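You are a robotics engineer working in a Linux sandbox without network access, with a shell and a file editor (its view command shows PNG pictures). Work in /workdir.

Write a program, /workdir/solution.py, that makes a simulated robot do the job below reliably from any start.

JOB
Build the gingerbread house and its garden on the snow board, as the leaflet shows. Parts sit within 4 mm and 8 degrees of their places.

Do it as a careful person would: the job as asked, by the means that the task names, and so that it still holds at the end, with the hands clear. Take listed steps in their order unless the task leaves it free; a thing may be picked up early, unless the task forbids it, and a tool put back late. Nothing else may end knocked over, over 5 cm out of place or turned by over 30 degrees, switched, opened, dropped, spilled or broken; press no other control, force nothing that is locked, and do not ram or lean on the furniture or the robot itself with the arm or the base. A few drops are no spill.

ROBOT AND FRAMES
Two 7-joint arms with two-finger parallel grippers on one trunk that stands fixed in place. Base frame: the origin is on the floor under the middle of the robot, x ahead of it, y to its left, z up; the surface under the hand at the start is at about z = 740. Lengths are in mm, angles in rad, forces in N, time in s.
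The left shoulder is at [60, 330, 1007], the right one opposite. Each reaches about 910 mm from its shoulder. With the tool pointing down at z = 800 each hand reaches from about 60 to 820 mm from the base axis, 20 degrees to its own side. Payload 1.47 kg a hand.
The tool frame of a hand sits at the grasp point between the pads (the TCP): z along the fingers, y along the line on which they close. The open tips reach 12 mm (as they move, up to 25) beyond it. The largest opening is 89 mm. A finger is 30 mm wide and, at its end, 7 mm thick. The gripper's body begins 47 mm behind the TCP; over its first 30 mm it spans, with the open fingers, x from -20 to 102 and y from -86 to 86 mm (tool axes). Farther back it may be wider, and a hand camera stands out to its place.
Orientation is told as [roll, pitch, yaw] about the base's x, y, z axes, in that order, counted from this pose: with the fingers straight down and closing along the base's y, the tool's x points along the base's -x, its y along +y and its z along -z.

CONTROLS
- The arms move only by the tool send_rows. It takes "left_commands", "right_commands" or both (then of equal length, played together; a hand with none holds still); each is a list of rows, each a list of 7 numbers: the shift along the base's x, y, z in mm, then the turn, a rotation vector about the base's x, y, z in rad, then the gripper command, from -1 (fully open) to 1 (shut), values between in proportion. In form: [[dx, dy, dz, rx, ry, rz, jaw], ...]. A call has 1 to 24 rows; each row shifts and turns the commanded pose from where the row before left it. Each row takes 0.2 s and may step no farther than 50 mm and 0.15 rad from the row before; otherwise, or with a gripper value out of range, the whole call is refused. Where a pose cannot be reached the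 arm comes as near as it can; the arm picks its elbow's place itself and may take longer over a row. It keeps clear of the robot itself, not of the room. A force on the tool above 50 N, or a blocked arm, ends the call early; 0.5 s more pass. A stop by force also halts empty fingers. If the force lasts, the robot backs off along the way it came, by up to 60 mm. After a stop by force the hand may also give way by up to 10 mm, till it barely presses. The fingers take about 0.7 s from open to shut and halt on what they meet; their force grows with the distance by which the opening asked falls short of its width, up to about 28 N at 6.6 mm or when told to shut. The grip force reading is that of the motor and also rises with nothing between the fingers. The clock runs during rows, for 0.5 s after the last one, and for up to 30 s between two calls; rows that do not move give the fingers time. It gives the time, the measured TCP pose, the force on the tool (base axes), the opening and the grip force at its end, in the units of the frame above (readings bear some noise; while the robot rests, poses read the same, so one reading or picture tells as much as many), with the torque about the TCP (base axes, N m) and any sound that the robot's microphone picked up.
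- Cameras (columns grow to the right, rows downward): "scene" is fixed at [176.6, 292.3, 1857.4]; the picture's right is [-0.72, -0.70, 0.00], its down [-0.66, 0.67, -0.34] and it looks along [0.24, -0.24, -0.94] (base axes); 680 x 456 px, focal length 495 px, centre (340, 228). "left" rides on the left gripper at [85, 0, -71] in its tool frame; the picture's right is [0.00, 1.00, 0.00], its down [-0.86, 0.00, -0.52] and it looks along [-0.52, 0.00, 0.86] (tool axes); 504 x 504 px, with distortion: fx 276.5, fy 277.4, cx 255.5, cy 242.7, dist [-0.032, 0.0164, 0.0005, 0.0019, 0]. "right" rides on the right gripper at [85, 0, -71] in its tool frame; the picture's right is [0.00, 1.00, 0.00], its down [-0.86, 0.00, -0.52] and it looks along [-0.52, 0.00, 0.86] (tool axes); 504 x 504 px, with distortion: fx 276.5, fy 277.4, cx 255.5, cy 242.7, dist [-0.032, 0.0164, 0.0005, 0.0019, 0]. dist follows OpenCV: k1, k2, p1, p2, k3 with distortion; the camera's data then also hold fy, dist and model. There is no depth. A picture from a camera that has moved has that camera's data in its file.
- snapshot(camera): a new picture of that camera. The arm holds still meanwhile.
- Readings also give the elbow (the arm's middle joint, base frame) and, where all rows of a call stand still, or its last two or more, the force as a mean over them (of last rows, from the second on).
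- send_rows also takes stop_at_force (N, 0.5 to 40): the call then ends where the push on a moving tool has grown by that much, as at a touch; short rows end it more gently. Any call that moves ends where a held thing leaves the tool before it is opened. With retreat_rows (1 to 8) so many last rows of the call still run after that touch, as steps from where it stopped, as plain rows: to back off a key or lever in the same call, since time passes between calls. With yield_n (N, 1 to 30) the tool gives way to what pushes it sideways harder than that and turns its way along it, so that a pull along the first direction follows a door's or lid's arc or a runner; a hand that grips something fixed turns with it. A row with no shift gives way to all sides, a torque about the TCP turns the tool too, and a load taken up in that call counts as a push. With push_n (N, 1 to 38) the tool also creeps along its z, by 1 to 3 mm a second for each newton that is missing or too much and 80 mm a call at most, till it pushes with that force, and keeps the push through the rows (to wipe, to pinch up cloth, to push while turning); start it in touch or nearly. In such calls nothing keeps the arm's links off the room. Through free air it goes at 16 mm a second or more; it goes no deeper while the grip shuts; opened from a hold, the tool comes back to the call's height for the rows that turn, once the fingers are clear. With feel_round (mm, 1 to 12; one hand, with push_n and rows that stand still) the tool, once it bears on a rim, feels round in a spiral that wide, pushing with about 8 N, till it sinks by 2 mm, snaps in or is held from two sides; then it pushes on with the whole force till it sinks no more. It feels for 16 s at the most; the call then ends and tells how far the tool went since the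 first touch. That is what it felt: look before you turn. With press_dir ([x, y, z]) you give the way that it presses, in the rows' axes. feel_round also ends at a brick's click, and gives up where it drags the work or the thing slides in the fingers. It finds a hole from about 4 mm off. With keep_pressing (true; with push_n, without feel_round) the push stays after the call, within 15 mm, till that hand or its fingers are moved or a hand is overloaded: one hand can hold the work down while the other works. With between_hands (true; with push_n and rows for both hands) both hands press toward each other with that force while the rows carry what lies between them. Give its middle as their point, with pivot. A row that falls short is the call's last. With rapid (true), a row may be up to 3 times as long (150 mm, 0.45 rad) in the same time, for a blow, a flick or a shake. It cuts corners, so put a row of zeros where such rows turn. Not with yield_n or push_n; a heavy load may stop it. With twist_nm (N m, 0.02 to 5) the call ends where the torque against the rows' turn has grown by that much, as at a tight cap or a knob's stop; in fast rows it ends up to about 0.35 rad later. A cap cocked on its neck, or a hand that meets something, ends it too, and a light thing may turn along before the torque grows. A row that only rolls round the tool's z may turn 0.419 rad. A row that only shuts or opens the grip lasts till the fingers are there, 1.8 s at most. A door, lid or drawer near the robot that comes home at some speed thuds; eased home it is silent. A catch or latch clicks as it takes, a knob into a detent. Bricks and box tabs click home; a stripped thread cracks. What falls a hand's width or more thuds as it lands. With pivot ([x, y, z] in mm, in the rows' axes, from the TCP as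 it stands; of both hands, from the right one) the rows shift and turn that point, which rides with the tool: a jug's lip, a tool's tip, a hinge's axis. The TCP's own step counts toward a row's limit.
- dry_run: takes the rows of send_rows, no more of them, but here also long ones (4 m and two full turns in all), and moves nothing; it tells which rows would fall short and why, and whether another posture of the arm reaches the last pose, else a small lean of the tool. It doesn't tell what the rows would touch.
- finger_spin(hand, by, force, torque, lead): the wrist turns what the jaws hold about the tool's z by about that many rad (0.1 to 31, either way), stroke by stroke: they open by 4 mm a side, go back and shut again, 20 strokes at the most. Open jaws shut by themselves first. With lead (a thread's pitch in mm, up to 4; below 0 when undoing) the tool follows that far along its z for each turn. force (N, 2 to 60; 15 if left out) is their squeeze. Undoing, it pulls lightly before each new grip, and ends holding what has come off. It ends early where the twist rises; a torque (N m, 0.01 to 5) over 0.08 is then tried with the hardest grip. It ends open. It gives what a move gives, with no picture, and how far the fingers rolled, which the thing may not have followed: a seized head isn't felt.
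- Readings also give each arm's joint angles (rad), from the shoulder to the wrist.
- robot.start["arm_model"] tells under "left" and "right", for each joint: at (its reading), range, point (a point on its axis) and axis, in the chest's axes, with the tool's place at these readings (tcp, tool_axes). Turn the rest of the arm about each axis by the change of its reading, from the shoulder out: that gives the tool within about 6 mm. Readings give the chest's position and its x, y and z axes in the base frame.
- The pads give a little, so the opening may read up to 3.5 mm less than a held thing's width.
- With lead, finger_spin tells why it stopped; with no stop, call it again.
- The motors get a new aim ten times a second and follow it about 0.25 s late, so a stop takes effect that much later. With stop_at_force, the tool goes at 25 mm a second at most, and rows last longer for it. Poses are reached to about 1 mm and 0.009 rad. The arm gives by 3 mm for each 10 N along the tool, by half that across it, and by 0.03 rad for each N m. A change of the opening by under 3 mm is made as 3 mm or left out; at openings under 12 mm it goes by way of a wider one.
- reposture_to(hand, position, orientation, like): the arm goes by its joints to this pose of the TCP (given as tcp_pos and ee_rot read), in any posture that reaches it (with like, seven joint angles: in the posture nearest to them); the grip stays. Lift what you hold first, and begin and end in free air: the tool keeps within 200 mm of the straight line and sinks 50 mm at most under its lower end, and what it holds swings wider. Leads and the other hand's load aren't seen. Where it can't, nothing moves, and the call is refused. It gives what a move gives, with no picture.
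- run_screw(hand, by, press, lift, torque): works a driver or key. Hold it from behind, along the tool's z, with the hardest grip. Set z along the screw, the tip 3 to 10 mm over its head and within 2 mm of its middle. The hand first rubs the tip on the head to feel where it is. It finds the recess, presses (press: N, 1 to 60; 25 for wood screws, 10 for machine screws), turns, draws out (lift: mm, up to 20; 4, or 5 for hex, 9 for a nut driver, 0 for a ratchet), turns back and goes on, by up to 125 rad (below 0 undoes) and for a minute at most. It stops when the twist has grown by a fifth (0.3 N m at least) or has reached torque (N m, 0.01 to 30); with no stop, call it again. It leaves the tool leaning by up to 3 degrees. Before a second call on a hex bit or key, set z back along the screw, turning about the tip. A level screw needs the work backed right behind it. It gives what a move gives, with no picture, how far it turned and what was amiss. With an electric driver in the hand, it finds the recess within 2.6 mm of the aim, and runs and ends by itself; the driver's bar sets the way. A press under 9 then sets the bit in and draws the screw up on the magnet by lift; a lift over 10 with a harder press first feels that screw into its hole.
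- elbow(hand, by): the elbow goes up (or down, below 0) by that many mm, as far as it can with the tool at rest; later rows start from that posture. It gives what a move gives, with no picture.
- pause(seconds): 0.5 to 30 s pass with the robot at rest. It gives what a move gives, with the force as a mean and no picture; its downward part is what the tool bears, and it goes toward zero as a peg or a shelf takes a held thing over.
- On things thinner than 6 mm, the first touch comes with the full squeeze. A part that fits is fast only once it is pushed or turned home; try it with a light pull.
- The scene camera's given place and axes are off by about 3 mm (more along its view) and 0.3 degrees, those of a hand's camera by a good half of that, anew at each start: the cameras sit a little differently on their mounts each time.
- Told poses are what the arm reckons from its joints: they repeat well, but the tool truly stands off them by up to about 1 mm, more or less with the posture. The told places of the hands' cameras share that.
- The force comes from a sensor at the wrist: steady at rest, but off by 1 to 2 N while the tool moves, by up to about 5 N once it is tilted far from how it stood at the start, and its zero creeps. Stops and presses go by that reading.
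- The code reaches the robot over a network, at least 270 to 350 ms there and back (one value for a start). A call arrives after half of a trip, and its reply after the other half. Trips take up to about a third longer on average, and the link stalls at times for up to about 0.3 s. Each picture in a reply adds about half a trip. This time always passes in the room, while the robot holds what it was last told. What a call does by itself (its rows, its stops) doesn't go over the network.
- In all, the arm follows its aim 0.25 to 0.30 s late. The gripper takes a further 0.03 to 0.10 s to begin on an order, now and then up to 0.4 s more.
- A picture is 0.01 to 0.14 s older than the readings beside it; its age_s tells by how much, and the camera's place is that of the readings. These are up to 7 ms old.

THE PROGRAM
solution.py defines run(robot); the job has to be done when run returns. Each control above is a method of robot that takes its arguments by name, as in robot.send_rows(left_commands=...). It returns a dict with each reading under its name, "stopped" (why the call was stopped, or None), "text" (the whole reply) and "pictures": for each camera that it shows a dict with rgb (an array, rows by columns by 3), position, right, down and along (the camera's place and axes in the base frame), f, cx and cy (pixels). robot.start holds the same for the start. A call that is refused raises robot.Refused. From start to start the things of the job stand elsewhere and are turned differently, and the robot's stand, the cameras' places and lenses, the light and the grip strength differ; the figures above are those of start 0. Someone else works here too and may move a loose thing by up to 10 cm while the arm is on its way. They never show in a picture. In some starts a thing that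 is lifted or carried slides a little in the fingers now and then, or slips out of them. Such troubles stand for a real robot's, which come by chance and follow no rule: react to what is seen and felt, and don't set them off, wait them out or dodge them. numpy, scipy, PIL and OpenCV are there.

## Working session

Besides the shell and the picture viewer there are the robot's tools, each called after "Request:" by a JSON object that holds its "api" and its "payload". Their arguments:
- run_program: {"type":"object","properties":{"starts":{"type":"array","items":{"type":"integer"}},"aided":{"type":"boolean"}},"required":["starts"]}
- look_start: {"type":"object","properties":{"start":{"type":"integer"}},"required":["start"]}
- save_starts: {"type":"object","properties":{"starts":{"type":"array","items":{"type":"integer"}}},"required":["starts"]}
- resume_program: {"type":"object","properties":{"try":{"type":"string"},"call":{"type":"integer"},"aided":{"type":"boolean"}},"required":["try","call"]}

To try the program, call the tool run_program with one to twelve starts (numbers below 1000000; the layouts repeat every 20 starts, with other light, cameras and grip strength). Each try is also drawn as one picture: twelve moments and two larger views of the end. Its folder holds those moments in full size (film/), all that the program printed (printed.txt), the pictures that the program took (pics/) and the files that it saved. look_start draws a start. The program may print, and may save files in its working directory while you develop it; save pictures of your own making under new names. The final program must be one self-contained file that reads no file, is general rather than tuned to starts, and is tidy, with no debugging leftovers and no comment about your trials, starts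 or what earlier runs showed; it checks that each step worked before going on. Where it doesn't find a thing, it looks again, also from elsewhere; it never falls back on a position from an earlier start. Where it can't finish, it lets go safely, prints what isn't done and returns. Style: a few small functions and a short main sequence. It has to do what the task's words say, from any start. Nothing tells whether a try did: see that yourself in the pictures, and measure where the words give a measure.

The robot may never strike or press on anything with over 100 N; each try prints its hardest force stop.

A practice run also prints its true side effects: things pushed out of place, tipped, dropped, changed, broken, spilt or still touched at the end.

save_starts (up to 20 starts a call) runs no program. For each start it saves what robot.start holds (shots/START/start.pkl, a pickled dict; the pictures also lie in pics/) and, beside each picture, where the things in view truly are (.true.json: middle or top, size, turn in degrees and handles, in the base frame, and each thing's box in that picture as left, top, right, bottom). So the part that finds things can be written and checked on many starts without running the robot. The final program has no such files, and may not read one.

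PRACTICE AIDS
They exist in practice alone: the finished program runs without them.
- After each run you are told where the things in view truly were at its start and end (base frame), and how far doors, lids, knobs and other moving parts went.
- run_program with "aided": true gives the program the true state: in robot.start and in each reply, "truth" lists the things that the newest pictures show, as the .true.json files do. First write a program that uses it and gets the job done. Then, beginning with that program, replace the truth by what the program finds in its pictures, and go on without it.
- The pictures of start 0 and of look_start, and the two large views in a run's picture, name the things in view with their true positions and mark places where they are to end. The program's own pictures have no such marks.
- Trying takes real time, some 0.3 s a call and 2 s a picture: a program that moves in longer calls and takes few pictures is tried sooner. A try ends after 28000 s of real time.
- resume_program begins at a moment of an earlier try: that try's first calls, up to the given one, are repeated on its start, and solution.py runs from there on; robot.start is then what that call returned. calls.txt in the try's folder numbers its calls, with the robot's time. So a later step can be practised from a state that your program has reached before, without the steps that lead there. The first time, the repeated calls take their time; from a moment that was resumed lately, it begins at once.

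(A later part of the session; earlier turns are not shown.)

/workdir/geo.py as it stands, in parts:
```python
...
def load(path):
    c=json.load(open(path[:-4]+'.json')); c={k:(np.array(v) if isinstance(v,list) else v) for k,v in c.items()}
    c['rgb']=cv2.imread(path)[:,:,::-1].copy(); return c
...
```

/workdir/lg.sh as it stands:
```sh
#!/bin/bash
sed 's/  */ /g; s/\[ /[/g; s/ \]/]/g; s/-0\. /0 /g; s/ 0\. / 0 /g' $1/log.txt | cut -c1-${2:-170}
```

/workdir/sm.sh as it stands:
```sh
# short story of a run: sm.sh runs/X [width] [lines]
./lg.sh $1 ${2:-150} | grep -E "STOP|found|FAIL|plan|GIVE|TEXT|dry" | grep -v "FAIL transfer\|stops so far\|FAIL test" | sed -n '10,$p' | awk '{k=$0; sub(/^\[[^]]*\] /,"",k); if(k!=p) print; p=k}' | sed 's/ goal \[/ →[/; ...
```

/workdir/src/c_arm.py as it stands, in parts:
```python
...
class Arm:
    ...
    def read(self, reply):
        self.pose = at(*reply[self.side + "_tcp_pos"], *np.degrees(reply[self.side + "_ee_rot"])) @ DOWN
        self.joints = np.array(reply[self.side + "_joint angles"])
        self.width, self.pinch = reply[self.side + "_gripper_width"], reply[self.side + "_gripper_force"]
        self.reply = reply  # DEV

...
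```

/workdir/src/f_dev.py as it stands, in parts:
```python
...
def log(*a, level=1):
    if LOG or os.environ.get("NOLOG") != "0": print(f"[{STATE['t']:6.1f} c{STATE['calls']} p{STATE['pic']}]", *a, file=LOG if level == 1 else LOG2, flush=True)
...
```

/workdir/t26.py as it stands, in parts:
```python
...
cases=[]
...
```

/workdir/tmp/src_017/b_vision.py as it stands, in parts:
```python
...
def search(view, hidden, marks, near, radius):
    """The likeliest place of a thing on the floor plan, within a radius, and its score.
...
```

```bash
cd /workdir && for s in 169 170 171; do echo "--- $s"; ./sm.sh runs/024_start$s 140 100 | grep -v "found roof.* 0\.[01][0-9] " | sed -n '/STOP/,$p' | cut -d']' -f1- | sed 's/ →.*//' | head -48; done
```

```text
--- 169
[210.8 c95 p11] STOP stopped in row 5 (left hand): the held thing left the tool; the commanded pose is now the measured one
[210.8 c95 p11] FAIL stopped in row 5 (left hand): the held thing left the tool; the commanded pose is now the measured one true: [0.5 1.8 -
[235.7 c110 p14] found side wall None [670. 282.9 760.4 89.9 0 108.8] 0.46 true: [-0.1 2.6 1.6] yaw 0 tilt 90/90
[289.6 c117 p14] FAIL no grip reaches both its place and its goal true: [-0.1 2.6 1.6] yaw 0 tilt 90/90
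[322.5 c135 p17] found side wall None [678.7 304.8 760.8 89.9 0.1 106.9] 0.61 true: [0 2.2 1.7] yaw 0 tilt 90/90
[322.5 c135 p17] plan side wall: left cost 2.34 grip 61
[400.2 c159 p18] FAIL the left arm fell short by 6 mm and 0 degrees true: [149.3 30. 58.6] yaw -28 tilt 0/90
[429.3 c176 p21] found side wall None [602. 462.4 741. 90.2 -0.1 -45.6] 1.02 true: [0.6 2.1 0.] yaw 1 tilt 90/90
[429.3 c176 p21] plan side wall: left cost 3.93 grip 19
[534.4 c213 p25] plan side wall: right cost 0.56 grip 12
[577.3 c221 p25] FAIL the right arm fell short by 5 mm and 1 degrees true: [1.7 -10. 1.8] yaw -33 tilt 90/89
[610.0 c239 p28] found side wall None [491.1 -136. 808. 92.6 80.6 -161.] 0.37 true: [-2.3 -0.1 0.1] yaw -2 tilt 90/90
[610.0 c239 p28] plan side wall: left cost 2.75 grip 32
[691.0 c265 p29] plan side wall: left cost 3.71 grip 19
[794.0 c303 p33] plan side wall: right cost 0.58 grip 12
[843.2 c312 p34] FAIL it is not in its place true: [-0.7 6.5 -0.1] yaw 22 tilt 90/90
[876.3 c330 p37] found side wall None [475.4 -140.6 807.3 88.8 -80.8 -162.1] 0.29 true: [2.6 0.6 -0.2] yaw -1 tilt 90/90
[876.3 c330 p37] plan side wall: right cost 0.87 grip 12
[932.4 c343 p38] STOP stopped in row 24 (right hand): the held thing left the tool; the commanded pose is now the measured one
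[932.4 c343 p38] TEXT ['heard: thud']
[932.4 c343 p38] FAIL stopped in row 24 (right hand): the held thing left the tool; the commanded pose is now the measured one true: [-29.9 
[959.5 c359 p41] found side wall None [426.8 -453.3 740.5 90. 0 178.8] 1.08 true: [0.5 2.5 0.3] yaw 0 tilt 90/90
[959.5 c359 p41] plan side wall: right cost 5.35 grip 18
[1073.2 c397 p45] GIVE UP side wall
[1073.2 c397 p45] plan side wall: left cost 0.28 grip 9
[1148.0 c432 p49] FAIL no grip reaches both its place and its goal true: [-0.1 1.2 -0.4] yaw -0 tilt 0/0
[1217.9 c453 p52] found door garden rack [619.6 -239.9 746.9 -0.5 0 -90.2] 0.23 true: [0.1 0.1 0.1] yaw 0 tilt 0/1
[1217.9 c453 p52] FAIL no grip reaches both its place and its goal true: [0.1 0.1 0.1] yaw 0 tilt 0/1
[1279.7 c470 p55] found door garden rack [620. -238.9 747. -0.6 0.3 -89.8] 0.21 true: [1. -0.3 -0.] yaw -0 tilt 0/1
[1279.7 c470 p55] FAIL no grip reaches both its place and its goal true: [1. -0.3 -0.] yaw -0 tilt 0/1
[1340.8 c487 p58] found door garden rack [620.6 -239.1 746.9 0.5 0.3 -90.] 0.31 true: [0.8 -0.3 0.2] yaw -0 tilt 0/1
[1340.8 c487 p58] FAIL no grip reaches both its place and its goal true: [0.8 -0.3 0.2] yaw -0 tilt 0/1
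[1405.8 c504 p61] found door garden rack [619.8 -239.8 746.7 -0.3 0.1 -90.1] 0.30 true: [0.2 0 0.3] yaw 0 tilt 0/0
[1405.8 c504 p61] FAIL no grip reaches both its place and its goal true: [0.2 0 0.3] yaw 0 tilt 0/0
[1465.9 c520 p64] found door garden rack [619.9 -238.8 746.9 -0.6 0.4 -89.7] 0.22 true: [0.9 -0.2 0.1] yaw -0 tilt 0/1
[1465.9 c520 p64] FAIL no grip reaches both its place and its goal true: [0.9 -0.2 0.1] yaw -0 tilt 0/1
[1527.8 c537 p67] found door garden rack [620.5 -239.6 746.8 0.4 0.3 -89.9] 0.32 true: [0.3 -0.3 0.2] yaw -0 tilt 0/0
[1527.8 c537 p67] FAIL no grip reaches both its place and its goal true: [0.3 -0.3 0.2] yaw -0 tilt 0/0
[1592.9 c554 p70] found door garden rack [620. -239.8 747. -0.4 0.2 -89.9] 0.39 true: [0.1 -0.2 0.] yaw -0 tilt 0/0
[1592.9 c554 p70] FAIL no grip reaches both its place and its goal true: [0.1 -0.2 0.] yaw -0 tilt 0/0
[1653.4 c570 p73] found door garden rack [620.2 -239.4 746.9 -0.5 0.4 -89.7] 0.22 true: [0.4 -0.4 0.1] yaw -0 tilt 0/1
[1653.4 c570 p73] FAIL no grip reaches both its place and its goal true: [0.4 -0.4 0.1] yaw -0 tilt 0/1
[1714.5 c586 p76] found door garden rack [620.4 -239.1 746.9 0.2 0.4 -90.2] 0.33 true: [0.7 -0.3 0.1] yaw 0 tilt 0/0
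[1714.5 c586 p76] FAIL no grip reaches both its place and its goal true: [0.7 -0.3 0.1] yaw 0 tilt 0/0
[1714.5 c586 p76] GIVE UP door
[1714.5 c586 p76] plan roof panel: right cost 0.26 grip 2
[1781.6 c605 p77] STOP stopped in row 4 (right hand): the held thing left the tool; the commanded pose is now the measured one
[1781.6 c605 p77] FAIL stopped in row 4 (right hand): the held thing left the tool; the commanded pose is now the measured one true: [-0.3 0
--- 170
[664.4 c317 p40] STOP test drop in row 1 of 3
[699.1 c335 p43] found lower tree None [445.4 -106.5 762.3 90.1 0 -81.2] 0.51 true: [0.2 0.7 0.3] yaw 0 tilt 90/90
[699.1 c335 p43] plan lower tree: right cost 2.34 grip 61
[772.3 c358 p44] plan lower tree: right cost 2.88 grip 18
[849.2 c380 p45] plan lower tree: right cost 0.29 grip 9
[916.6 c412 p49] plan upper tree: right cost 0.21 grip 0
[956.6 c430 p51] STOP test drop in row 1 of 3
[1004.8 c453 p54] found upper tree snow board [421.2 112. 760.9 0.5 -0.5 5.9] 0.27 true: [0. 0.3 0.1] yaw 0 tilt 0/1
[1004.8 c453 p54] plan upper tree: right cost 0.10 grip 0
[1076.5 c484 p58] plan fence: right cost 0.62 grip 1
[1114.9 c501 p60] STOP test drop in row 2 of 3
[1158.4 c522 p63] found fence None [543.9 255.7 786.1 -136.8 -0.1 -84.2] 0.11 true: [163.6 144.6 -125.7] yaw 7 tilt 90/137
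[1201.9 c538 p65] found fence None [557. 233.1 793.9 147.3 -1.8 96.2] 0.43 true: [-139.5 -172.6 -101.4] yaw 7 tilt 90/147
[1234.9 c554 p68] found fence None [552.6 223. 792.7 149.9 -1.1 95.9] 0.17 true: [-130.4 -171.2 -89.6] yaw 7 tilt 90/150
[1291.0 c562 p68] FAIL no grip reaches both its place and its goal true: [-130.4 -171.2 -89.6] yaw 7 tilt 90/150
[1325.2 c581 p71] found fence None [644.8 201.3 760.3 89.9 -0.1 -174.] 0.23 true: [271.6 2.6 -120.4] yaw -83 tilt 90/90
[1325.2 c581 p71] plan fence: left cost 3.34 grip 8
[1363.5 c596 p72] FAIL the fingers missed it true: [271. 2.6 -119.9] yaw -83 tilt 90/90
[1398.1 c615 p75] found fence None [576.3 193.8 761.8 112.7 -9.6 -177.1] 0.15 true: [194.5 -71.2 -110.3] yaw -80 tilt 90/112
[1441.0 c631 p77] found fence None [624.1 225.2 742.8 51.7 -42.1 -124.9] 0.43 true: [206.4 -193.4 -34.2] yaw 48 tilt 90/63
[1474.7 c648 p80] found fence None [619.7 263.8 792.4 -148. -0.4 -84.7] 0.16 true: [166.1 229.1 -129.3] yaw 8 tilt 90/148
[1532.0 c656 p80] FAIL no grip reaches both its place and its goal true: [166.1 229.1 -129.3] yaw 8 tilt 90/148
[1567.2 c675 p83] found fence None [599.8 345.3 760.5 90.1 0 6.] 0.18 true: [-241.7 3. 224.5] yaw -83 tilt 90/90
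[1567.2 c675 p83] plan fence: left cost 3.79 grip 8
[1586.5 c681 p84] FAIL it is not in its place true: [-241.7 3. 224.5] yaw -83 tilt 90/90
[1625.2 c701 p87] found fence None [600.4 345.7 760.7 90. 0 5.5] 0.26 true: [-240.2 2.4 227.] yaw -82 tilt 90/90
[1625.2 c701 p87] plan fence: left cost 3.79 grip 8
[1643.0 c706 p88] FAIL it is not in its place true: [-240.2 2.4 227.] yaw -82 tilt 90/90
[1678.0 c724 p91] found fence None [642. 307.8 788.7 -131.5 0 95.4] 0.15 true: [-207.7 -164.8 202.8] yaw 8 tilt 90/132
[1719.1 c740 p93] found fence None [579.4 -282.5 791.5 145.4 2.5 73.8] 0.35 true: [2.7 38. 31.4] yaw 2 tilt 0/145
[1754.7 c757 p96] found fence None [566. -390.1 795.8 -148. 0.4 -104.7] 0.13 true: [-107.4 -25.3 26.5] yaw 1 tilt 0/148
[1795.8 c772 p98] found fence None [621.8 217.8 747. 57. -44.8 -131.4] 0.38 true: [198.3 -191.7 -47.5] yaw 54 tilt 90/67
[1828.4 c788 p101] found fence None [577.2 194.3 760.3 89.9 0 -174.9] 0.18 true: [202.1 3. -123.7] yaw -82 tilt 90/90
[1828.4 c788 p101] plan fence: left cost 3.88 grip 8
[1850.6 c794 p102] FAIL it is not in its place true: [202.1 3. -123.7] yaw -82 tilt 90/90
[1884.0 c812 p105] found fence None [547.5 263.4 789.9 150.6 -0.2 95.5] 0.15 true: [-172.2 -169.5 -87.1] yaw 8 tilt 90/151
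[1928.3 c829 p107] found fence None [591.8 -271.8 788.8 130.5 0.5 75.2] 0.23 true: [-13.1 18.8 30.7] yaw 1 tilt 0/131
[1968.2 c848 p110] found fence None [589.5 -334.3 788.7 28.2 -67.1 -129.9] 0.12 true: [-41.4 35.2 12.8] yaw 26 tilt 0/70
[2009.4 c863 p112] found fence None [574.2 -276.2 798.3 122.7 20.6 61.1] 0.23 true: [21.7 16.8 47.1] yaw 15 tilt 0/120
[2050.1 c882 p115] found fence garden rack [599.4 -290.2 746.7 0.7 0 -103.8] 0.20 true: [-1.9 40.6 -0.2] yaw -0 tilt 0/1
[2050.1 c882 p115] plan fence: right cost 0.94 grip 5
[2079.4 c889 p116] FAIL it is not in its place true: [-1. 40.6 -0.] yaw -0 tilt 0/1
[2107.7 c906 p119] found fence None [592.6 -322.2 761.1 -20.9 -61.3 -85.1] 0.27 true: [-2.8 37.5 15.2] yaw -19 tilt 0/63
[2160.9 c913 p119] FAIL no grip reaches both its place and its goal true: [-2.8 37.5 15.2] yaw -19 tilt 0/63
[2191.3 c930 p122] found fence None [598.6 -274.4 760.1 89.9 0 -101.8] 0.12 true: [14.9 9. -66.4] yaw -2 tilt 0/90
[2230.8 c944 p124] found fence None [577. -268.4 797.6 128.4 0.3 75.8] 0.23 true: [-13.3 19.4 48.6] yaw 0 tilt 0/128
[2269.1 c962 p127] found fence garden rack [599.3 -290.2 746.7 1.1 0 -103.6] 0.20 true: [-1.7 40.8 -0.5] yaw -0 tilt 0/1
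[2269.1 c962 p127] plan fence: right cost 0.94 grip 5
--- 171
[418.9 c189 p23] STOP stopped in row 1 (left hand): the held thing left the tool; the commanded pose is now the measured one
[418.9 c189 p23] FAIL stopped in row 1 (left hand): the held thing left the tool; the commanded pose is now the measured one true: [0.6 0.3 
[458.7 c211 p26] found roof panel None [322.3 -140.9 739.1 -0.2 0.1 -89.2] 0.88 true: [-0.9 -0.3 0.9] yaw 0 tilt 0/0
[458.7 c211 p26] plan roof panel: left cost 0.52 grip 0
[535.8 c245 p30] plan roof panel: left cost 0.75 grip 2
[599.4 c277 p34] plan candy stick: left cost 0.21 grip 0
[651.4 c305 p38] plan lower tree: right cost 0.26 grip 0
[727.8 c340 p42] plan lower tree: right cost 0.57 grip 0
[798.6 c373 p46] plan upper tree: right cost 0.18 grip 0
[831.9 c389 p48] STOP test drop in row 2 of 3
[867.7 c408 p51] found upper tree snow board [491.5 85.9 759.9 0.1 -0.2 -90.9] 0.17 true: [1.1 0.6 1.1] yaw 1 tilt 0/0
[867.7 c408 p51] plan upper tree: right cost 0.30 grip 0
[910.2 c427 p53] STOP test drop in row 2 of 3
[952.0 c447 p56] found upper tree None [265.5 90. 759.9 0.3 -0.2 94.8] 0.23 true: [0.1 0.6 1.1] yaw -3 tilt 0/0
[952.0 c447 p56] plan upper tree: right cost 0.56 grip 9
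[1015.7 c476 p60] plan fence: right cost 0.78 grip 1
[1084.6 c510 p64] plan fence: right cost 0.82 grip 1
[1149.8 c541 p68] plan red lollipop: left cost 3.70 grip 1
[1198.0 c563 p70] STOP test drop in row 1 of 3
[1234.1 c582 p73] found red lollipop None [428.6 144.1 793.4 0 42.5 -20.5] 0.16 true: [-0.3 -3.8 2.2] yaw -63 tilt 35/43
[1278.3 c599 p75] found red lollipop None [430.6 142.1 790.1 0 64.9 -39.7] 0.15 true: [1.8 -6.6 3.7] yaw -43 tilt 35/65
[1308.1 c613 p77] found red lollipop None [428. 135.7 769.7 0 79.5 171.4] 0.18 true: [-11.1 -6.7 30.] yaw -74 tilt 35/80
[1338.7 c629 p80] found red lollipop None [428. 144.1 795.6 0 68.3 64.3] 0.16 true: [10.1 9. 7.8] yaw 33 tilt 35/68
[1381.4 c645 p82] found red lollipop None [429.9 142. 789.6 0 50. -40.8] 0.16 true: [-1.6 -6.3 4.4] yaw -42 tilt 35/50
[1411.2 c660 p85] found red lollipop None [428.3 142.7 794.5 180. 71.6 -148.9] 0.15 true: [13.4 6.4 12.5] yaw 66 tilt 35/108
[1411.2 c660 p85] GIVE UP red lollipop
[1411.2 c660 p85] plan yellow lollipop: right cost 3.22 grip 1
[1463.0 c681 p87] STOP test drop in row 1 of 3
[1509.5 c703 p90] found yellow lollipop None [222.2 257. 749.8 0 79.7 -36.4] 0.25 true: [0.9 2.2 0.6] yaw 74 tilt 69/80
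[1509.5 c703 p90] plan yellow lollipop: right cost 4.05 grip 1
```

```bash
cd /workdir && cat > ev2.py <<'E'
# python3 ev2.py RUN.. : y errors of gables, walls, roofs, cane
import pickle,sys,glob,numpy as np,re,os
G=[('gable wall',0,68,815),('gable wall',0,-22,815),('side wall',43,23,790),('side wall',-43,23,790),('roof panel',44,23,856.5),('roof panel',-44,23,856.5)]
for r in sys.argv[1:]:
  for d in sorted(glob.glob(f'runs/{r}*')):
    if not os.path.exists(d+'/end.pkl'): continue
    T=pickle.load(open(d+'/end.pkl','rb')); b=[t for t in T if t['name']=='snow board'][0]; a=np.radians(b['yaw']); R=np.array([[np.cos(a),np.sin(a)],[-np.sin(a),np.cos(a)]]); out=[]
    for n,x,y,z in G:
        c=[(np.r_[R@(np.array(t['centre'][:2])-b['centre'][:2])+[0,-2]-[x,y],t['centre'][2]-z],t) for t in T if t['name']==n]
        if not c: out.append('?'); continue
        e,t=min(c,key=lambda c:np.linalg.norm(c[0])); out.append(f"{e[0]:4.1f} {e[1]:4.1f} t{t['tilt']}" if np.linalg.norm(e)<20 else '     -     ')
    if sum('-  ' in o for o in out)<2: print(d[5:],' | '.join(out))
E
python3 ev2.py 01 02; ./lg.sh runs/024_start168 150 | sed -n '/c79 p10/,/c279 p34/p' | grep -v "grip [01]\|snow board\|rack" | head -90
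```

```text
015_start102 -0.4  0.0 t0 | -0.3 -0.0 t0 | -0.9  0.5 t0 | -0.9 -0.5 t0 | -0.9  0.5 t45 |  0.2 -1.5 t45
015_start103 -0.5 -0.4 t0 | -0.5 -0.1 t0 | -0.6  0.0 t0 | -0.3 -0.5 t0 | -0.5  0.9 t45 | -0.2  0.6 t45
015_start106  0.3 -0.3 t0 |  0.8 -0.1 t0 |  1.0 -0.6 t0 |  1.2 -0.6 t0 |  0.0 -0.6 t45 |  1.2 -0.7 t45
015_start114  0.6 -0.9 t0 | -1.0  0.0 t0 | -0.6 -0.2 t0 | -0.7  0.3 t0 | -0.6  0.8 t45 |  0.3  0.3 t45
015_start118 -0.1  0.9 t0 |  0.0  0.8 t0 |  0.4  1.1 t0 |  0.5  0.7 t0 | -0.4  0.1 t45 |  1.3  1.6 t45
017_start100 -1.4 -1.0 t0 | -0.3 -0.0 t0 | -0.9  0.5 t0 | -0.9 -0.5 t0 | -0.9  1.5 t45 |  0.1  0.5 t45
017_start101 -0.7 -0.5 t0 | -0.1 -0.1 t0 | -1.2 -0.2 t0 | -0.7 -0.3 t0 | -1.0  1.6 t45 |  0.3 -0.3 t45
018_start100 -0.4 -1.0 t0 | -0.3 -0.0 t0 | -0.8 -0.5 t0 | -0.9 -0.5 t0 | -0.8 -0.5 t45 |  0.1  0.5 t45
018_start101  0.3 -0.6 t0 |  1.0  0.8 t0 | -0.1  0.7 t0 | -0.7 -0.3 t0 | -0.1  0.5 t45 |  0.3 -0.3 t45
018_start106  0.2  0.7 t0 |  0.8 -0.1 t0 |  0.9  0.4 t0 |  0.1  0.3 t0 |  0.0 -0.6 t45 |  1.1  0.3 t45
020_start100  0.7 -2.9 t3 |      -      | -3.8 -0.6 t1 |  4.2 -1.3 t0 |  4.1  0.7 t48 | -2.9 -0.6 t46
020_start108  0.7 -0.4 t0 |  0.2 -0.2 t0 |  0.8 -0.9 t0 | -0.0 -0.8 t0 |  0.9 -0.0 t45 |  1.0 -0.8 t45
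020_start111 -0.2  0.0 t0 |  0.3  0.0 t0 | -0.4 -0.3 t0 |  0.6 -0.7 t0 |      -      |  0.5  1.2 t45
020_start117  0.1  0.3 t0 |  0.2 -0.1 t0 |  0.4  0.3 t0 |  1.0 -0.2 t0 | -0.5  1.3 t45 |  0.9 -1.2 t45
021_start109 -0.5  0.2 t0 |  0.2  0.1 t0 | -0.6  0.7 t0 | -0.6 -0.2 t0 | -0.4  1.4 t45 | -0.3  1.1 t45
021_start110  0.3 -0.6 t0 | -0.1 -0.1 t0 | -0.2 -0.3 t0 |  0.3 -0.4 t0 |  0.0  1.5 t45 |  1.2 -1.4 t45
021_start112  0.3  0.1 t0 |  0.0 -0.0 t0 | -0.3  0.3 t0 |  0.6  0.8 t0 | -0.3  0.3 t45 |  0.6  0.8 t45
021_start113  0.4  0.0 t0 |  0.3 -0.0 t0 | -0.1 -0.5 t0 | -1.1  0.6 t0 | -0.0  1.5 t45 |  0.8 -0.5 t45
021_start115 -0.7  0.1 t0 |  0.0 -0.0 t0 | -1.3  1.2 t0 | -0.4  0.8 t0 | -0.2 -0.7 t45 |  0.6  0.8 t45
021_start118  0.2 -1.1 t1 |  0.0  0.8 t0 | -0.4 -0.0 t0 | -0.4 -0.5 t0 | -0.2 -0.9 t45 |  0.6 -0.5 t45
021_start119 -0.8  0.2 t0 | -0.3  0.8 t0 | -1.0  0.1 t0 | -0.2  0.9 t0 | -1.0 -0.1 t45 | -0.5 -0.9 t45
023_start140 -1.4 -0.0 t0 | -0.4  2.0 t2 | -0.9  0.5 t0 | -0.9  0.5 t0 | -0.9  2.5 t45 |  0.0  1.5 t45
023_start141  0.4  0.3 t0 | -0.1 -0.1 t0 |  0.9  0.5 t0 |  0.4  0.6 t0 | -0.2 -0.4 t45 |  0.6  1.7 t45
023_start143 -0.5 -0.4 t0 |  0.7  0.8 t0 | -0.6  0.0 t0 | -0.2  0.5 t0 | -0.4  1.9 t45 |  0.9  1.4 t45
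023_start145  0.0  0.0 t0 | -0.0  1.0 t0 |  0.0 -0.0 t0 |  0.0  1.0 t0 |  0.0  1.0 t45 |  1.0  0.0 t45
023_start146  0.3 -0.3 t0 |  0.8 -0.1 t0 |  0.9  0.4 t0 |  0.2 -0.7 t0 | -0.1  0.4 t45 |  1.1  0.3 t45
023_start147  0.2  1.0 t0 |  0.7  1.0 t0 |  0.5  1.2 t0 | -0.6  0.8 t0 | -0.5  1.2 t45 |  0.4 -0.2 t45
023_start148  0.7 -0.4 t0 |  0.0 -1.2 t0 | -0.2 -0.7 t0 | -0.0 -0.8 t0 | -0.1  0.1 t45 |  1.1  0.2 t45
023_start151 -0.2  1.0 t0 | -0.7  1.0 t0 | -0.4  0.7 t0 | -1.5  1.2 t0 | -0.4  0.8 t45 | -0.5  1.2 t45
023_start154  0.7  0.1 t0 |  1.0 -0.1 t0 |  0.4 -0.2 t0 |  1.3  0.2 t0 |  0.5  1.7 t45 |  1.2 -0.7 t45
023_start157  0.0 -0.7 t0 |  0.2 -1.1 t0 |  0.2 -1.7 t0 | -0.1 -1.2 t0 | -0.6  0.3 t45 |  0.8 -2.2 t45
024_start163 -1.5 -0.3 t0 | -0.5 -0.1 t0 | -0.8 -1.0 t0 | -0.5 -1.5 t0 | -0.8 -1.1 t45 |      -     
024_start164 -1.6 -2.1 t2 | -1.1 -2.1 t2 | -1.2 -0.6 t0 | -1.2 -1.6 t0 | -1.8 -4.7 t45 |      -     
024_start165 -1.0  3.0 t2 | -1.0  3.0 t2 | -1.0  2.0 t0 | -1.0  2.0 t0 | -1.0  5.0 t45 |      -     
024_start166  0.2  0.7 t0 |  0.8 -0.1 t0 | -0.2  1.2 t0 |  1.2 -0.6 t0 |  0.0 -0.6 t45 |  1.1  0.3 t45
024_start167  0.2  0.0 t0 |  0.7  1.0 t0 |  0.5  1.2 t0 | -0.5  1.8 t0 |  0.5  1.2 t45 |  1.4 -1.3 t45
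024_start168  1.1  2.6 t3 |  0.6  2.7 t3 | -0.1  0.3 t0 |  0.2  1.2 t0 |  0.9  7.1 t45 |  1.6  4.2 t45
024_start169  0.5 -0.1 t0 |  0.2  0.1 t0 |      -      |  0.6  0.5 t0 |  0.6  1.1 t45 |  1.3 -0.4 t45
024_start170  0.4  0.3 t0 |  0.9 -0.2 t0 | -0.2 -0.3 t0 |  0.4  0.6 t0 | -0.1  0.5 t45 |  1.4  0.6 t45
024_start171 -0.2  0.0 t0 |  0.3  0.0 t0 | -0.4 -0.3 t0 | -0.5  1.2 t0 | -0.4  0.8 t45 |  0.5  1.2 t45
[185.7 c79 p10] found gable None [472.5 95.9 757.2 47.3 -2. -82.7] 0.44 true: [1.1 1.4 3.2] yaw -0 tilt 48/47
[185.7 c79 p10] plan gable: left cost 2.47 grip 21 goal [0. -22. -12. 0 0. 180.]
[200.5 c84 p11] fit gable d [0.4 2.6 1.1 0.8 -0.1 1.] share 0.81 n 243 true: [0.8 -0.2 2.] yaw -1 tilt 48/48
[216.2 c93 p11] grip 2.2 width 69.5 force 8.8
[224.9 c98 p12] hand gable pinch 8.9 width 69.5 true: [-0.9 -4.6 -2.1] yaw -0 tilt 2/3
[238.7 c102 p12] touch (0, -8) at [-0.3 -7.8 1.8] F [-0.7 0.3 1.2]
[240.3 c103 p12] touch (0, -8) at [-0.3 -7.8 1.7] F [-0.8 0.3 1.4]
[241.7 c105 p13] gauge [-0.6 -7.9 1.7] true: [-0.4 -4.5 -2.1] yaw -0 tilt 1/3
[241.7 c105 p13] foot [0. 0.8 -0.] 0.32
[247.1 c107 p13] touch [0. 0.] at [0.3 0.1 -0.3] F [-1.3 0.2 1.]
[251.4 c109 p13] touch [0. -1.] at [-0.1 -0.6 0.] F [-0.9 0.4 0.2]
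[255.8 c111 p13] touch [0. 1.25] at [-0.1 1.5 -0.] F [-1. 0.3 0.4]
[261.9 c113 p13] touch [0. -1.5] at [-0.3 -1.4 -4.6] F [-1. 0.5 0.]
[265.5 c114 p13] slide [5.9 -1.2 -4.9] F [-1. 0.4 0.1]
[267.4 c115 p13] upright [-2.5 2.1 7.1 0.2 -0.1 -0.] F [-0.7 0.6 -0.2]
[269.4 c116 p13] push [-2.6 2.5 1.8 0.2 -0.1 -0.] F [-1.3 0.3 1.1]
[270.8 c117 p13] push [-2.5 3. 1. 0.3 -0.1 -0.] F [-0.7 0.7 0.4]
[276.8 c122 p14] fit gable d [-0.5 -0.1 1. 0.1 -0.1 -0.1] share 0.88 n 217 true: [0.4 -0.4 0.3] yaw 1 tilt 0/0
[276.8 c122 p14] == side wall
[286.6 c127 p15] fit side wall d [0 -0.3 0 -0.3 0 -0.] share 0.63 n 122 true: [0.6 0.7 0.2] yaw -0 tilt 0/1
[303.8 c137 p16] hand side wall pinch 27.4 width 5.9 true: [0 0 -0.2] yaw 0 tilt 0/0
[319.0 c144 p17] touch [0. 0.] at [-0.2 -0.3 0.6] F [-0.5 -0.7 -0.4]
[319.0 c144 p17] aim [0. 0.] at [-0.2 -0.3 0.6] true: [-0.2 -0.2 11.6] yaw 0 tilt 0/0
[324.6 c145 p17] push [-0.3 -0.1 29.2 -0.4 0.1 0.1] F [-0.7 -0.7 -0.6]
[328.8 c146 p17] push [-0.9 0.1 0.9 -0.4 0.3 0.1] F [-0.7 -0.3 -0.2]
[334.8 c151 p18] fit side wall d [-1. -0.1 -0.2 -0.2 -0.5 -0.2] share 0.94 n 98 true: [0.9 0.7 1.5] yaw 1 tilt 0/1
[334.8 c151 p18] == side wall
[344.7 c156 p19] fit side wall d [0.1 -0.3 0 -0.3 0 0.1] share 0.71 n 121 true: [0 0.1 -0.2] yaw -0 tilt 0/0
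[362.1 c166 p20] hand side wall pinch 26.9 width 6.4 true: [0.5 -0.3 -0.1] yaw 0 tilt 0/0
[377.8 c173 p21] touch [0. 0.] at [0.5 -0.5 0.6] F [-0.3 -0.3 -0.2]
[377.8 c173 p21] aim [0. 0.] at [0.5 -0.5 0.6] true: [-0.6 -0.1 11.5] yaw 0 tilt 0/0
[387.3 c175 p21] push [-0.1 -0.3 -0.1 -0.1 0 0.] F [-1.2 0.1 1.2]
[393.3 c180 p22] fit side wall d [-0.9 0.2 -0.6 0 -2. 0.2] share 0.85 n 110 true: [2. 0.3 0.4] yaw 0 tilt 0/2
[393.3 c180 p22] == door
[393.3 c180 p22] plan door: left cost 0.76 grip 3 goal [0. -35. -12. 0 0. 0.]
[408.3 c186 p23] fit door d [0. 0.1 0 -0.2 0 -0.] share 0.61 n 76 true: [0.2 -0.1 -0.1] yaw -0 tilt 0/0
[430.3 c197 p24] hand door pinch 16.3 width 31.7 true: [-0.2 0.3 -0.7] yaw 0 tilt 11/11
[445.0 c201 p24] touch (0, -8) at [-0.7 -9. 0.] F [-1.3 -0.2 1.6]
[446.4 c203 p25] gauge [-0.5 -9.1 0.2] true: [0.4 0.1 -0.2] yaw -0 tilt 11/11
[446.4 c203 p25] foot [0 -0.2 0.] 0.58
[453.1 c205 p25] touch [0. 0.] at [0.3 0 -3.6] F [-0.8 0 0.6]
[455.8 c206 p25] slide [3.8 0.2 -3.4] F [-0.3 -0.7 1.]
[458.3 c207 p25] upright [1.1 0.4 7.8 -0.2 0 0.] F [-0.1 -1. 0.1]
[460.1 c208 p25] push [1. 0.1 0.4 -0.2 0 0.] F [-0.6 -0.2 1.3]
[466.1 c213 p26] fit door d [0.5 -0.6 0.1 0.8 0.3 0.3] share 0.66 n 76 true: [-0.1 2.5 0.2] yaw 0 tilt 0/1
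[466.1 c213 p26] == roof panel
[466.1 c213 p26] plan roof panel: right cost 0.47 grip 2 goal [-33.6 23. 88.9 45. 0 -90.]
[485.4 c221 p27] fit roof panel d [-0.8 1.7 -0.2 0 0 0.1] share 0.85 n 306 true: [-0.1 -0.4 -0.2] yaw -0 tilt 0/0
[508.4 c234 p28] hand roof panel pinch 4.3 width 17.2 true: [0.8 -0.3 0.7] yaw 1 tilt 46/45
[508.4 c234 p28] fit roof panel d [0.5 -0.1 0.5 -0.2 0.4 0.1] share 0.88 n 154 true: [0.2 -0.3 0.2] yaw 0 tilt 46/45
[508.4 c234 p28] fit roof panel d [0. 0 0.2 0 -0.1 -0.] share 0.89 n 144 true: [0.2 -0.2 -0.] yaw 0 tilt 46/45
[514.8 c238 p29] fit roof panel d [-0.1 0 -0.3 0 0 -0.] share 0.88 n 121 true: [-0.1 -0.7 0.8] yaw -0 tilt 46/45
[514.8 c238 p29] fit roof panel d [0 0 0 0 0 -0.] share 0.89 n 135 true: [-0.1 -0.7 0.8] yaw -0 tilt 46/46
[524.2 c241 p29] touch [0. 0.] at [0.9 -0.8 -0.2] F [-0.2 0.1 -1.3]
[524.2 c241 p29] aim [0. 0.] at [0.9 -0.8 -0.2] true: [-0.4 1. 12.3] yaw -1 tilt 46/45
[528.9 c242 p29] push [0.8 -0.8 0.1 -0.4 0 0.3] F [-0.3 0 -1.]
[535.0 c247 p30] fit roof panel d [1.1 -1.9 0.1 0.5 0.2 -0.] share 0.94 n 153 true: [-0.6 0.8 0.5] yaw 0 tilt 45/46
[535.0 c247 p30] == roof panel
[551.8 c255 p31] fit roof panel d [-0.2 -1.6 0 -0.1 0.1 -0.3] share 0.85 n 309 true: [0.3 0.2 0.] yaw 0 tilt 0/0
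[573.7 c267 p32] hand roof panel pinch 5.3 width 17.2 true: [0.8 -0.9 0.6] yaw 0 tilt 45/45
[573.7 c267 p32] fit roof panel d [-0.2 -0.2 0.6 -0.7 -0.3 0.1] share 0.91 n 151 true: [1. -0.8 -0.] yaw 0 tilt 45/44
[573.7 c267 p32] fit roof panel d [0 0 0.2 0 0.1 0.] share 0.91 n 137 true: [1.1 -0.8 -0.2] yaw 0 tilt 45/44
[580.0 c271 p33] fit roof panel d [0.2 0 -1.1 0 0.2 0.1] share 0.88 n 145 true: [-0.2 -0.6 1.1] yaw 0 tilt 46/45
[580.0 c271 p33] fit roof panel d [0.1 0 -0.5 0 0 0.] share 0.86 n 145 true: [-0.3 -0.6 1.6] yaw 0 tilt 46/45
[587.7 c273 p33] touch [0. 0.] at [0.4 0 0.] F [0. 0.2 -0.4]
[587.7 c273 p33] aim [0. 0.] at [0.4 0 0.] true: [-0.1 0.6 11.7] yaw 1 tilt 46/45
[592.5 c274 p33] push [0.4 -0.1 -0.8 -0.3 -0.2 -0.2] F [-0.1 0.2 -0.4]
```

```bash
cd /workdir && cat > t38.py <<'E'
import glob,re
for d in sorted(glob.glob('runs/0[12]*')):
    try: L=open(d+'/log.txt').read().split('\n')
    except: continue
    part=None;prev=''
    for i,l in enumerate(L):
        if '== ' in l: part=l.split('== ')[1]
        if 'left the tool' in l and 'STOP' in l:
            f=[m for m in L[i:i+6] if 'true:' in m]; g=[m for m in L[i:i+14] if 'found' in m]
            print(d[5:],part.ljust(15),re.search(r'row \d+',l)[0].ljust(7),'after:',' '.join(prev.split(']',1)[1].split()[:2]).ljust(12),'thud' if any('thud' in m for m in L[i:i+2]) else '    ',re.sub(r'\s+',' ',g[0].split('found')[1].split('[',1)[1])[:90] if g else '')
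        if l.strip() and 'STOP' not in l and 'TEXT' not in l: prev=l
E
python3 t38.py
```

```text
015_start100 back gable      row 4   after: grip 0.8          
015_start100 door            row 1   after: aside (0,         
015_start100 roof panel      row 1   after: fit roof          
015_start100 roof panel      row 1   after: fit roof          
015_start101 roof panel      row 1   after: fit roof          
015_start101 roof panel      row 11  after: grip 2.2     thud 
015_start101 roof panel      row 1   after: fit roof          
015_start102 roof panel      row 1   after: fit roof          
015_start106 roof panel      row 1   after: grip 0.8          
015_start109 roof panel      row 1   after: fit roof          
015_start109 upper tree      row 24  after: grip 0.8     thud 
015_start111 yellow lollipop row 6   after: find back    thud 
015_start114 roof panel      row 1   after: fit roof          
017_start100 roof panel      row 1   after: fit roof          
017_start100 roof panel      row 1   after: fit roof          
017_start101 roof panel      row 1   after: fit roof          
018_start100 roof panel      row 1   after: fit roof          
018_start100 roof panel      row 1   after: fit roof          
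018_start117 roof panel      row 1   after: fit roof          Traceback (most recent call last):
  File "/workdir/t38.py", line 10, in <module>
    print(d[5:],part.ljust(15),re.search(r'row \d+',l)[0].ljust(7),'after:',' '.join(prev.split(']',1)[1].split()[:2]).ljust(12),'thud' if any('thud' in m for m in L[i:i+2]) else '    ',re.sub(r'\s+',' ',g[0].split('found')[1].split('[',1)[1])[:90] if g else '')
                ^^^^^^^^^^
AttributeError: 'NoneType' object has no attribute 'ljust'
```

```bash
cd /workdir && sed -i "s/part=None/part='?'/; s/runs\/0\[12\]\*/runs\/02*/" t38.py && python3 t38.py | cut -c1-170
```

```text
020_start100 gable           row 9   after: grip 0.8     thud 
020_start101 gable           row 7   after: grip 1.5     thud 
020_start101 red lollipop    row 4   after: grip 2.2          
020_start106 gable           row 16  after: grip 0.8          
020_start106 roof panel      row 5   after: grip 1.5     thud 
020_start111 roof panel      row 8   after: FAIL transfer      
021_start110 roof panel      row 4   after: grip 1.5          417.9 391. 740.2 -0.1 -0.1 6. ] 0.62 true: [ 1.2 0.8 -0.2] yaw 0 tilt 0/0
021_start119 roof panel      row 6   after: grip 1.5     thud  319.6 -318. 740.1 -0.2 0. -2.6] 0.73 true: [ 0.4 -1. -0.1] yaw -0 tilt 0/0
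022_start130 door            row 16  after: grip 0.8     thud  427.6 25.2 776.1 -112.9 -85.9 19.5] 0.31 true: [0.9 1.5 1. ] yaw -3 tilt 90/92
023_start140 candy stick     row 4   after: grip 0.8           592.4 169.4 763.3 -0. 0. -107.1] 0.41 true: -
023_start140 candy stick     row 4   after: grip 2.2           591.7 168.3 763.3 -0. 0. -107.5] 0.43 true: -
023_start142 door            row 3   after: hand door         413. 21.2 777.3 106.3 14.4 176.8] 0.27 true: [ 39.7 12. -13.1] yaw -89 tilt 64/106
023_start143 gable           row 3   after: hand gable        472.9 -10.4 760.2 90.2 0. -88.3] 0.67 true: [ 0.6 3.1 -0.3] yaw 0 tilt 90/90
023_start144 side wall       row 5   after: grip 1.5          529.3 420.3 759.8 90.1 -0. 68.8] 0.65 true: [ 1.3 3.3 -0.8] yaw 0 tilt 90/90
023_start144 side wall       row 6   after: grip 1.5          325.5 -39.5 747.5 84.9 -10.3 21.8] 0.61 true: [1.4 4.6 1.2] yaw 0 tilt 90/85
023_start144 door            row 3   after: hand door         429.8 99.4 759.6 -2.1 1.2 -83.1] 0.16 true: [1.5 4.8 0.7] yaw 1 tilt 9/2
023_start147 gable           row 5   after: grip 0.8          563.1 299.1 761.4 88.8 -0.5 105.2] 0.50 true: [0.3 0.1 0.1] yaw -0 tilt 90/89
023_start147 gable           row 5   after: grip 0.8           645.8 384.7 755.5 93.7 -7.4 -172.3] 0.75 true: [0.2 0.8 0.8] yaw 0 tilt 95/94
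023_start154 red lollipop    row 7   after: grip 2.2           631.2 -367.9 748.6 0. 79.6 -90.8] 0.76 true: [-2.3 0.6 0.8] yaw -82 tilt 78/80
023_start157 red lollipop    row 12  after: grip 1.5     thud  501.5 -185. 750.5 0. 77.5 -108.1] 0.76 true: [-1.2 0.2 -0.5] yaw 78 tilt 79/77
024_start167 gable           row 14  after: grip 0.8     thud 531.1 42. 758.6 90.1 -0. -75.5] 0.73 true: [ 0.4 4.5 -0.9] yaw -1 tilt 90/90
024_start167 upper tree      row 8   after: grip 0.8     thud  508.4 -332.3 759.5 90. -0.1 -92.1] 0.61 true: [ 0.9 1.5 -2.6] yaw 1 tilt 90/90
024_start168 gable           row 11  after: grip 0.8          472.5 95.9 757.2 47.3 -2. -82.7] 0.44 true: [1.1 1.4 3.2] yaw -0 tilt 48/47
024_start168 yellow lollipop row 24  after: grip 1.5     thud 590.2 94.3 750.9 0. 79.8 37.1] 0.66 true: [-2.1 -0.2 -0.1] yaw -71 tilt 86/80
024_start169 side wall       row 5   after: grip 1.5          670. 282.9 760.4 89.9 0. 108.8] 0.46 true: [-0.1 2.6 1.6] yaw 0 tilt 90/90
024_start169 side wall       row 24  after: grip 0.8     thud  426.8 -453.3 740.5 90. 0. 178.8] 1.08 true: [0.5 2.5 0.3] yaw 0 tilt 90/90
024_start169 roof panel      row 4   after: grip 2.2           453.8 -306. 739.4 -0.2 0. 143.3] 0.96 true: [-0.2 -0.2 0.6] yaw -0 tilt 0/0
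024_start171 roof panel      row 1   after: grip 1.5           322.3 -140.9 739.1 -0.2 0.1 -89.2] 0.88 true: [-0.9 -0.3 0.9] yaw 0 tilt 0/0
```

```bash
cd /workdir && cat t26.py; cat t19.py; python3 - <<'E'
import pickle
c=pickle.load(open('/workdir/tmp/cases.pkl','rb')); print(len(c)); print(c[-3:])
E
```

```text
# builds the list of finder cases -> tmp/cases.pkl
from t22 import *
cases=[]
for fn in sorted(glob.glob('runs/*/finds.pkl')):
    d=os.path.dirname(fn); F=pickle.load(open(fn,'rb')); seen=[]
    for k,f in enumerate(F):
        n,pose,base,found,sway=f['things'][f['index']]
        if not any(sway) or f['radius']>600: continue
        name=TRUE_NAME.get(n,TRUE_NAME.get(n.split()[-1],n))
        ts=[t for t in f['truth'] if t['name']==name and t['centre'][2]>700]
        twins=[p for i,(m,p,b,fo,s) in enumerate(f['things']) if m==n and i!=f['index']]
        if twins and ts:
            sc=Scene(); part=[p for p in sc.parts if p.name==n][0]
            mid=carry(twins[0],part.solids[0].middle)
            near=min(ts,key=lambda t:np.linalg.norm(t['centre']-mid))
            if np.linalg.norm(near['centre']-mid)<15: ts=[t for t in ts if t is not near]
        if len(ts)!=1: continue
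        t=ts[0]
        if np.hypot(*(np.array(t['centre'][:2])-f['near']))>min(170,f['radius']): continue
        key=(n,len(f['views']),*t['centre'])
        same=[s for s in seen if s[:2]==key[:2] and np.linalg.norm(np.subtract(s[2:],key[2:]))<4]
        if len(same)>=1: continue
        seen.append(key); cases.append((d,k,t))
        print(len(cases)-1,d[5:],k,n,[v[0] for v in f['views']],t['centre'],t['yaw'],t['tilt'])
pickle.dump(cases,open('tmp/cases.pkl','wb'))
# false positives: search for an extra part when all are known
from dev import *
import dev
scores=[]
def lg(*a,level=1):
    if a[0].startswith('   found'): scores.append(a[0])
dev.log=lg
for n in map(int,sys.argv[1:]):
    vs=survey_views(f'runs/012_start{n}'); sc=Scene(); t=time.process_time()
    for th in sc.things:
        if not th.found: sc.find(vs,th,(520,0),650)
    print(n,scores[-2:])
    extra=parts_in_order(*sc.things[1:3]); out=[]
    for i in (0,2,4,5,7,8,10,12,14,15):
        p=extra[i]; p.lose(); sc.things.append(p); sc.find(vs,p,(520,0),650); sc.things.pop()
        w=scores[-1].replace('[',' ').replace(']',' ').split(); out.append(f'{p.name[:6]} {w[-1]} ({float(w[-7]):.0f},{float(w[-6]):.0f},{float(w[-5]):.0f})')
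    print(n,' | '.join(out),f'{time.process_time()-t:.0f}s',flush=True)
77
[('runs/023_start154', 9, {'name': 'red lollipop', 'centre': [632.0, -352.0, 748.0], 'size': [23.0, 23.0, 55.0], 'yaw': 7.0, 'tilt': 78, 'foot_top_z': [727.0, 769.0]}), ('runs/023_start157', 10, {'name': 'red lollipop', 'centre': [507.0, -169.0, 748.0], 'size': [23.0, 23.0, 55.0], 'yaw': 150.0, 'tilt': 79, 'foot_top_z': [726.0, 769.0]}), ('runs/023_start157', 11, {'name': 'red lollipop', 'centre': [478.0, -153.0, 748.0], 'size': [23.0, 23.0, 55.0], 'yaw': -135.0, 'tilt': 78, 'foot_top_z': [729.0, 767.0]})]
```

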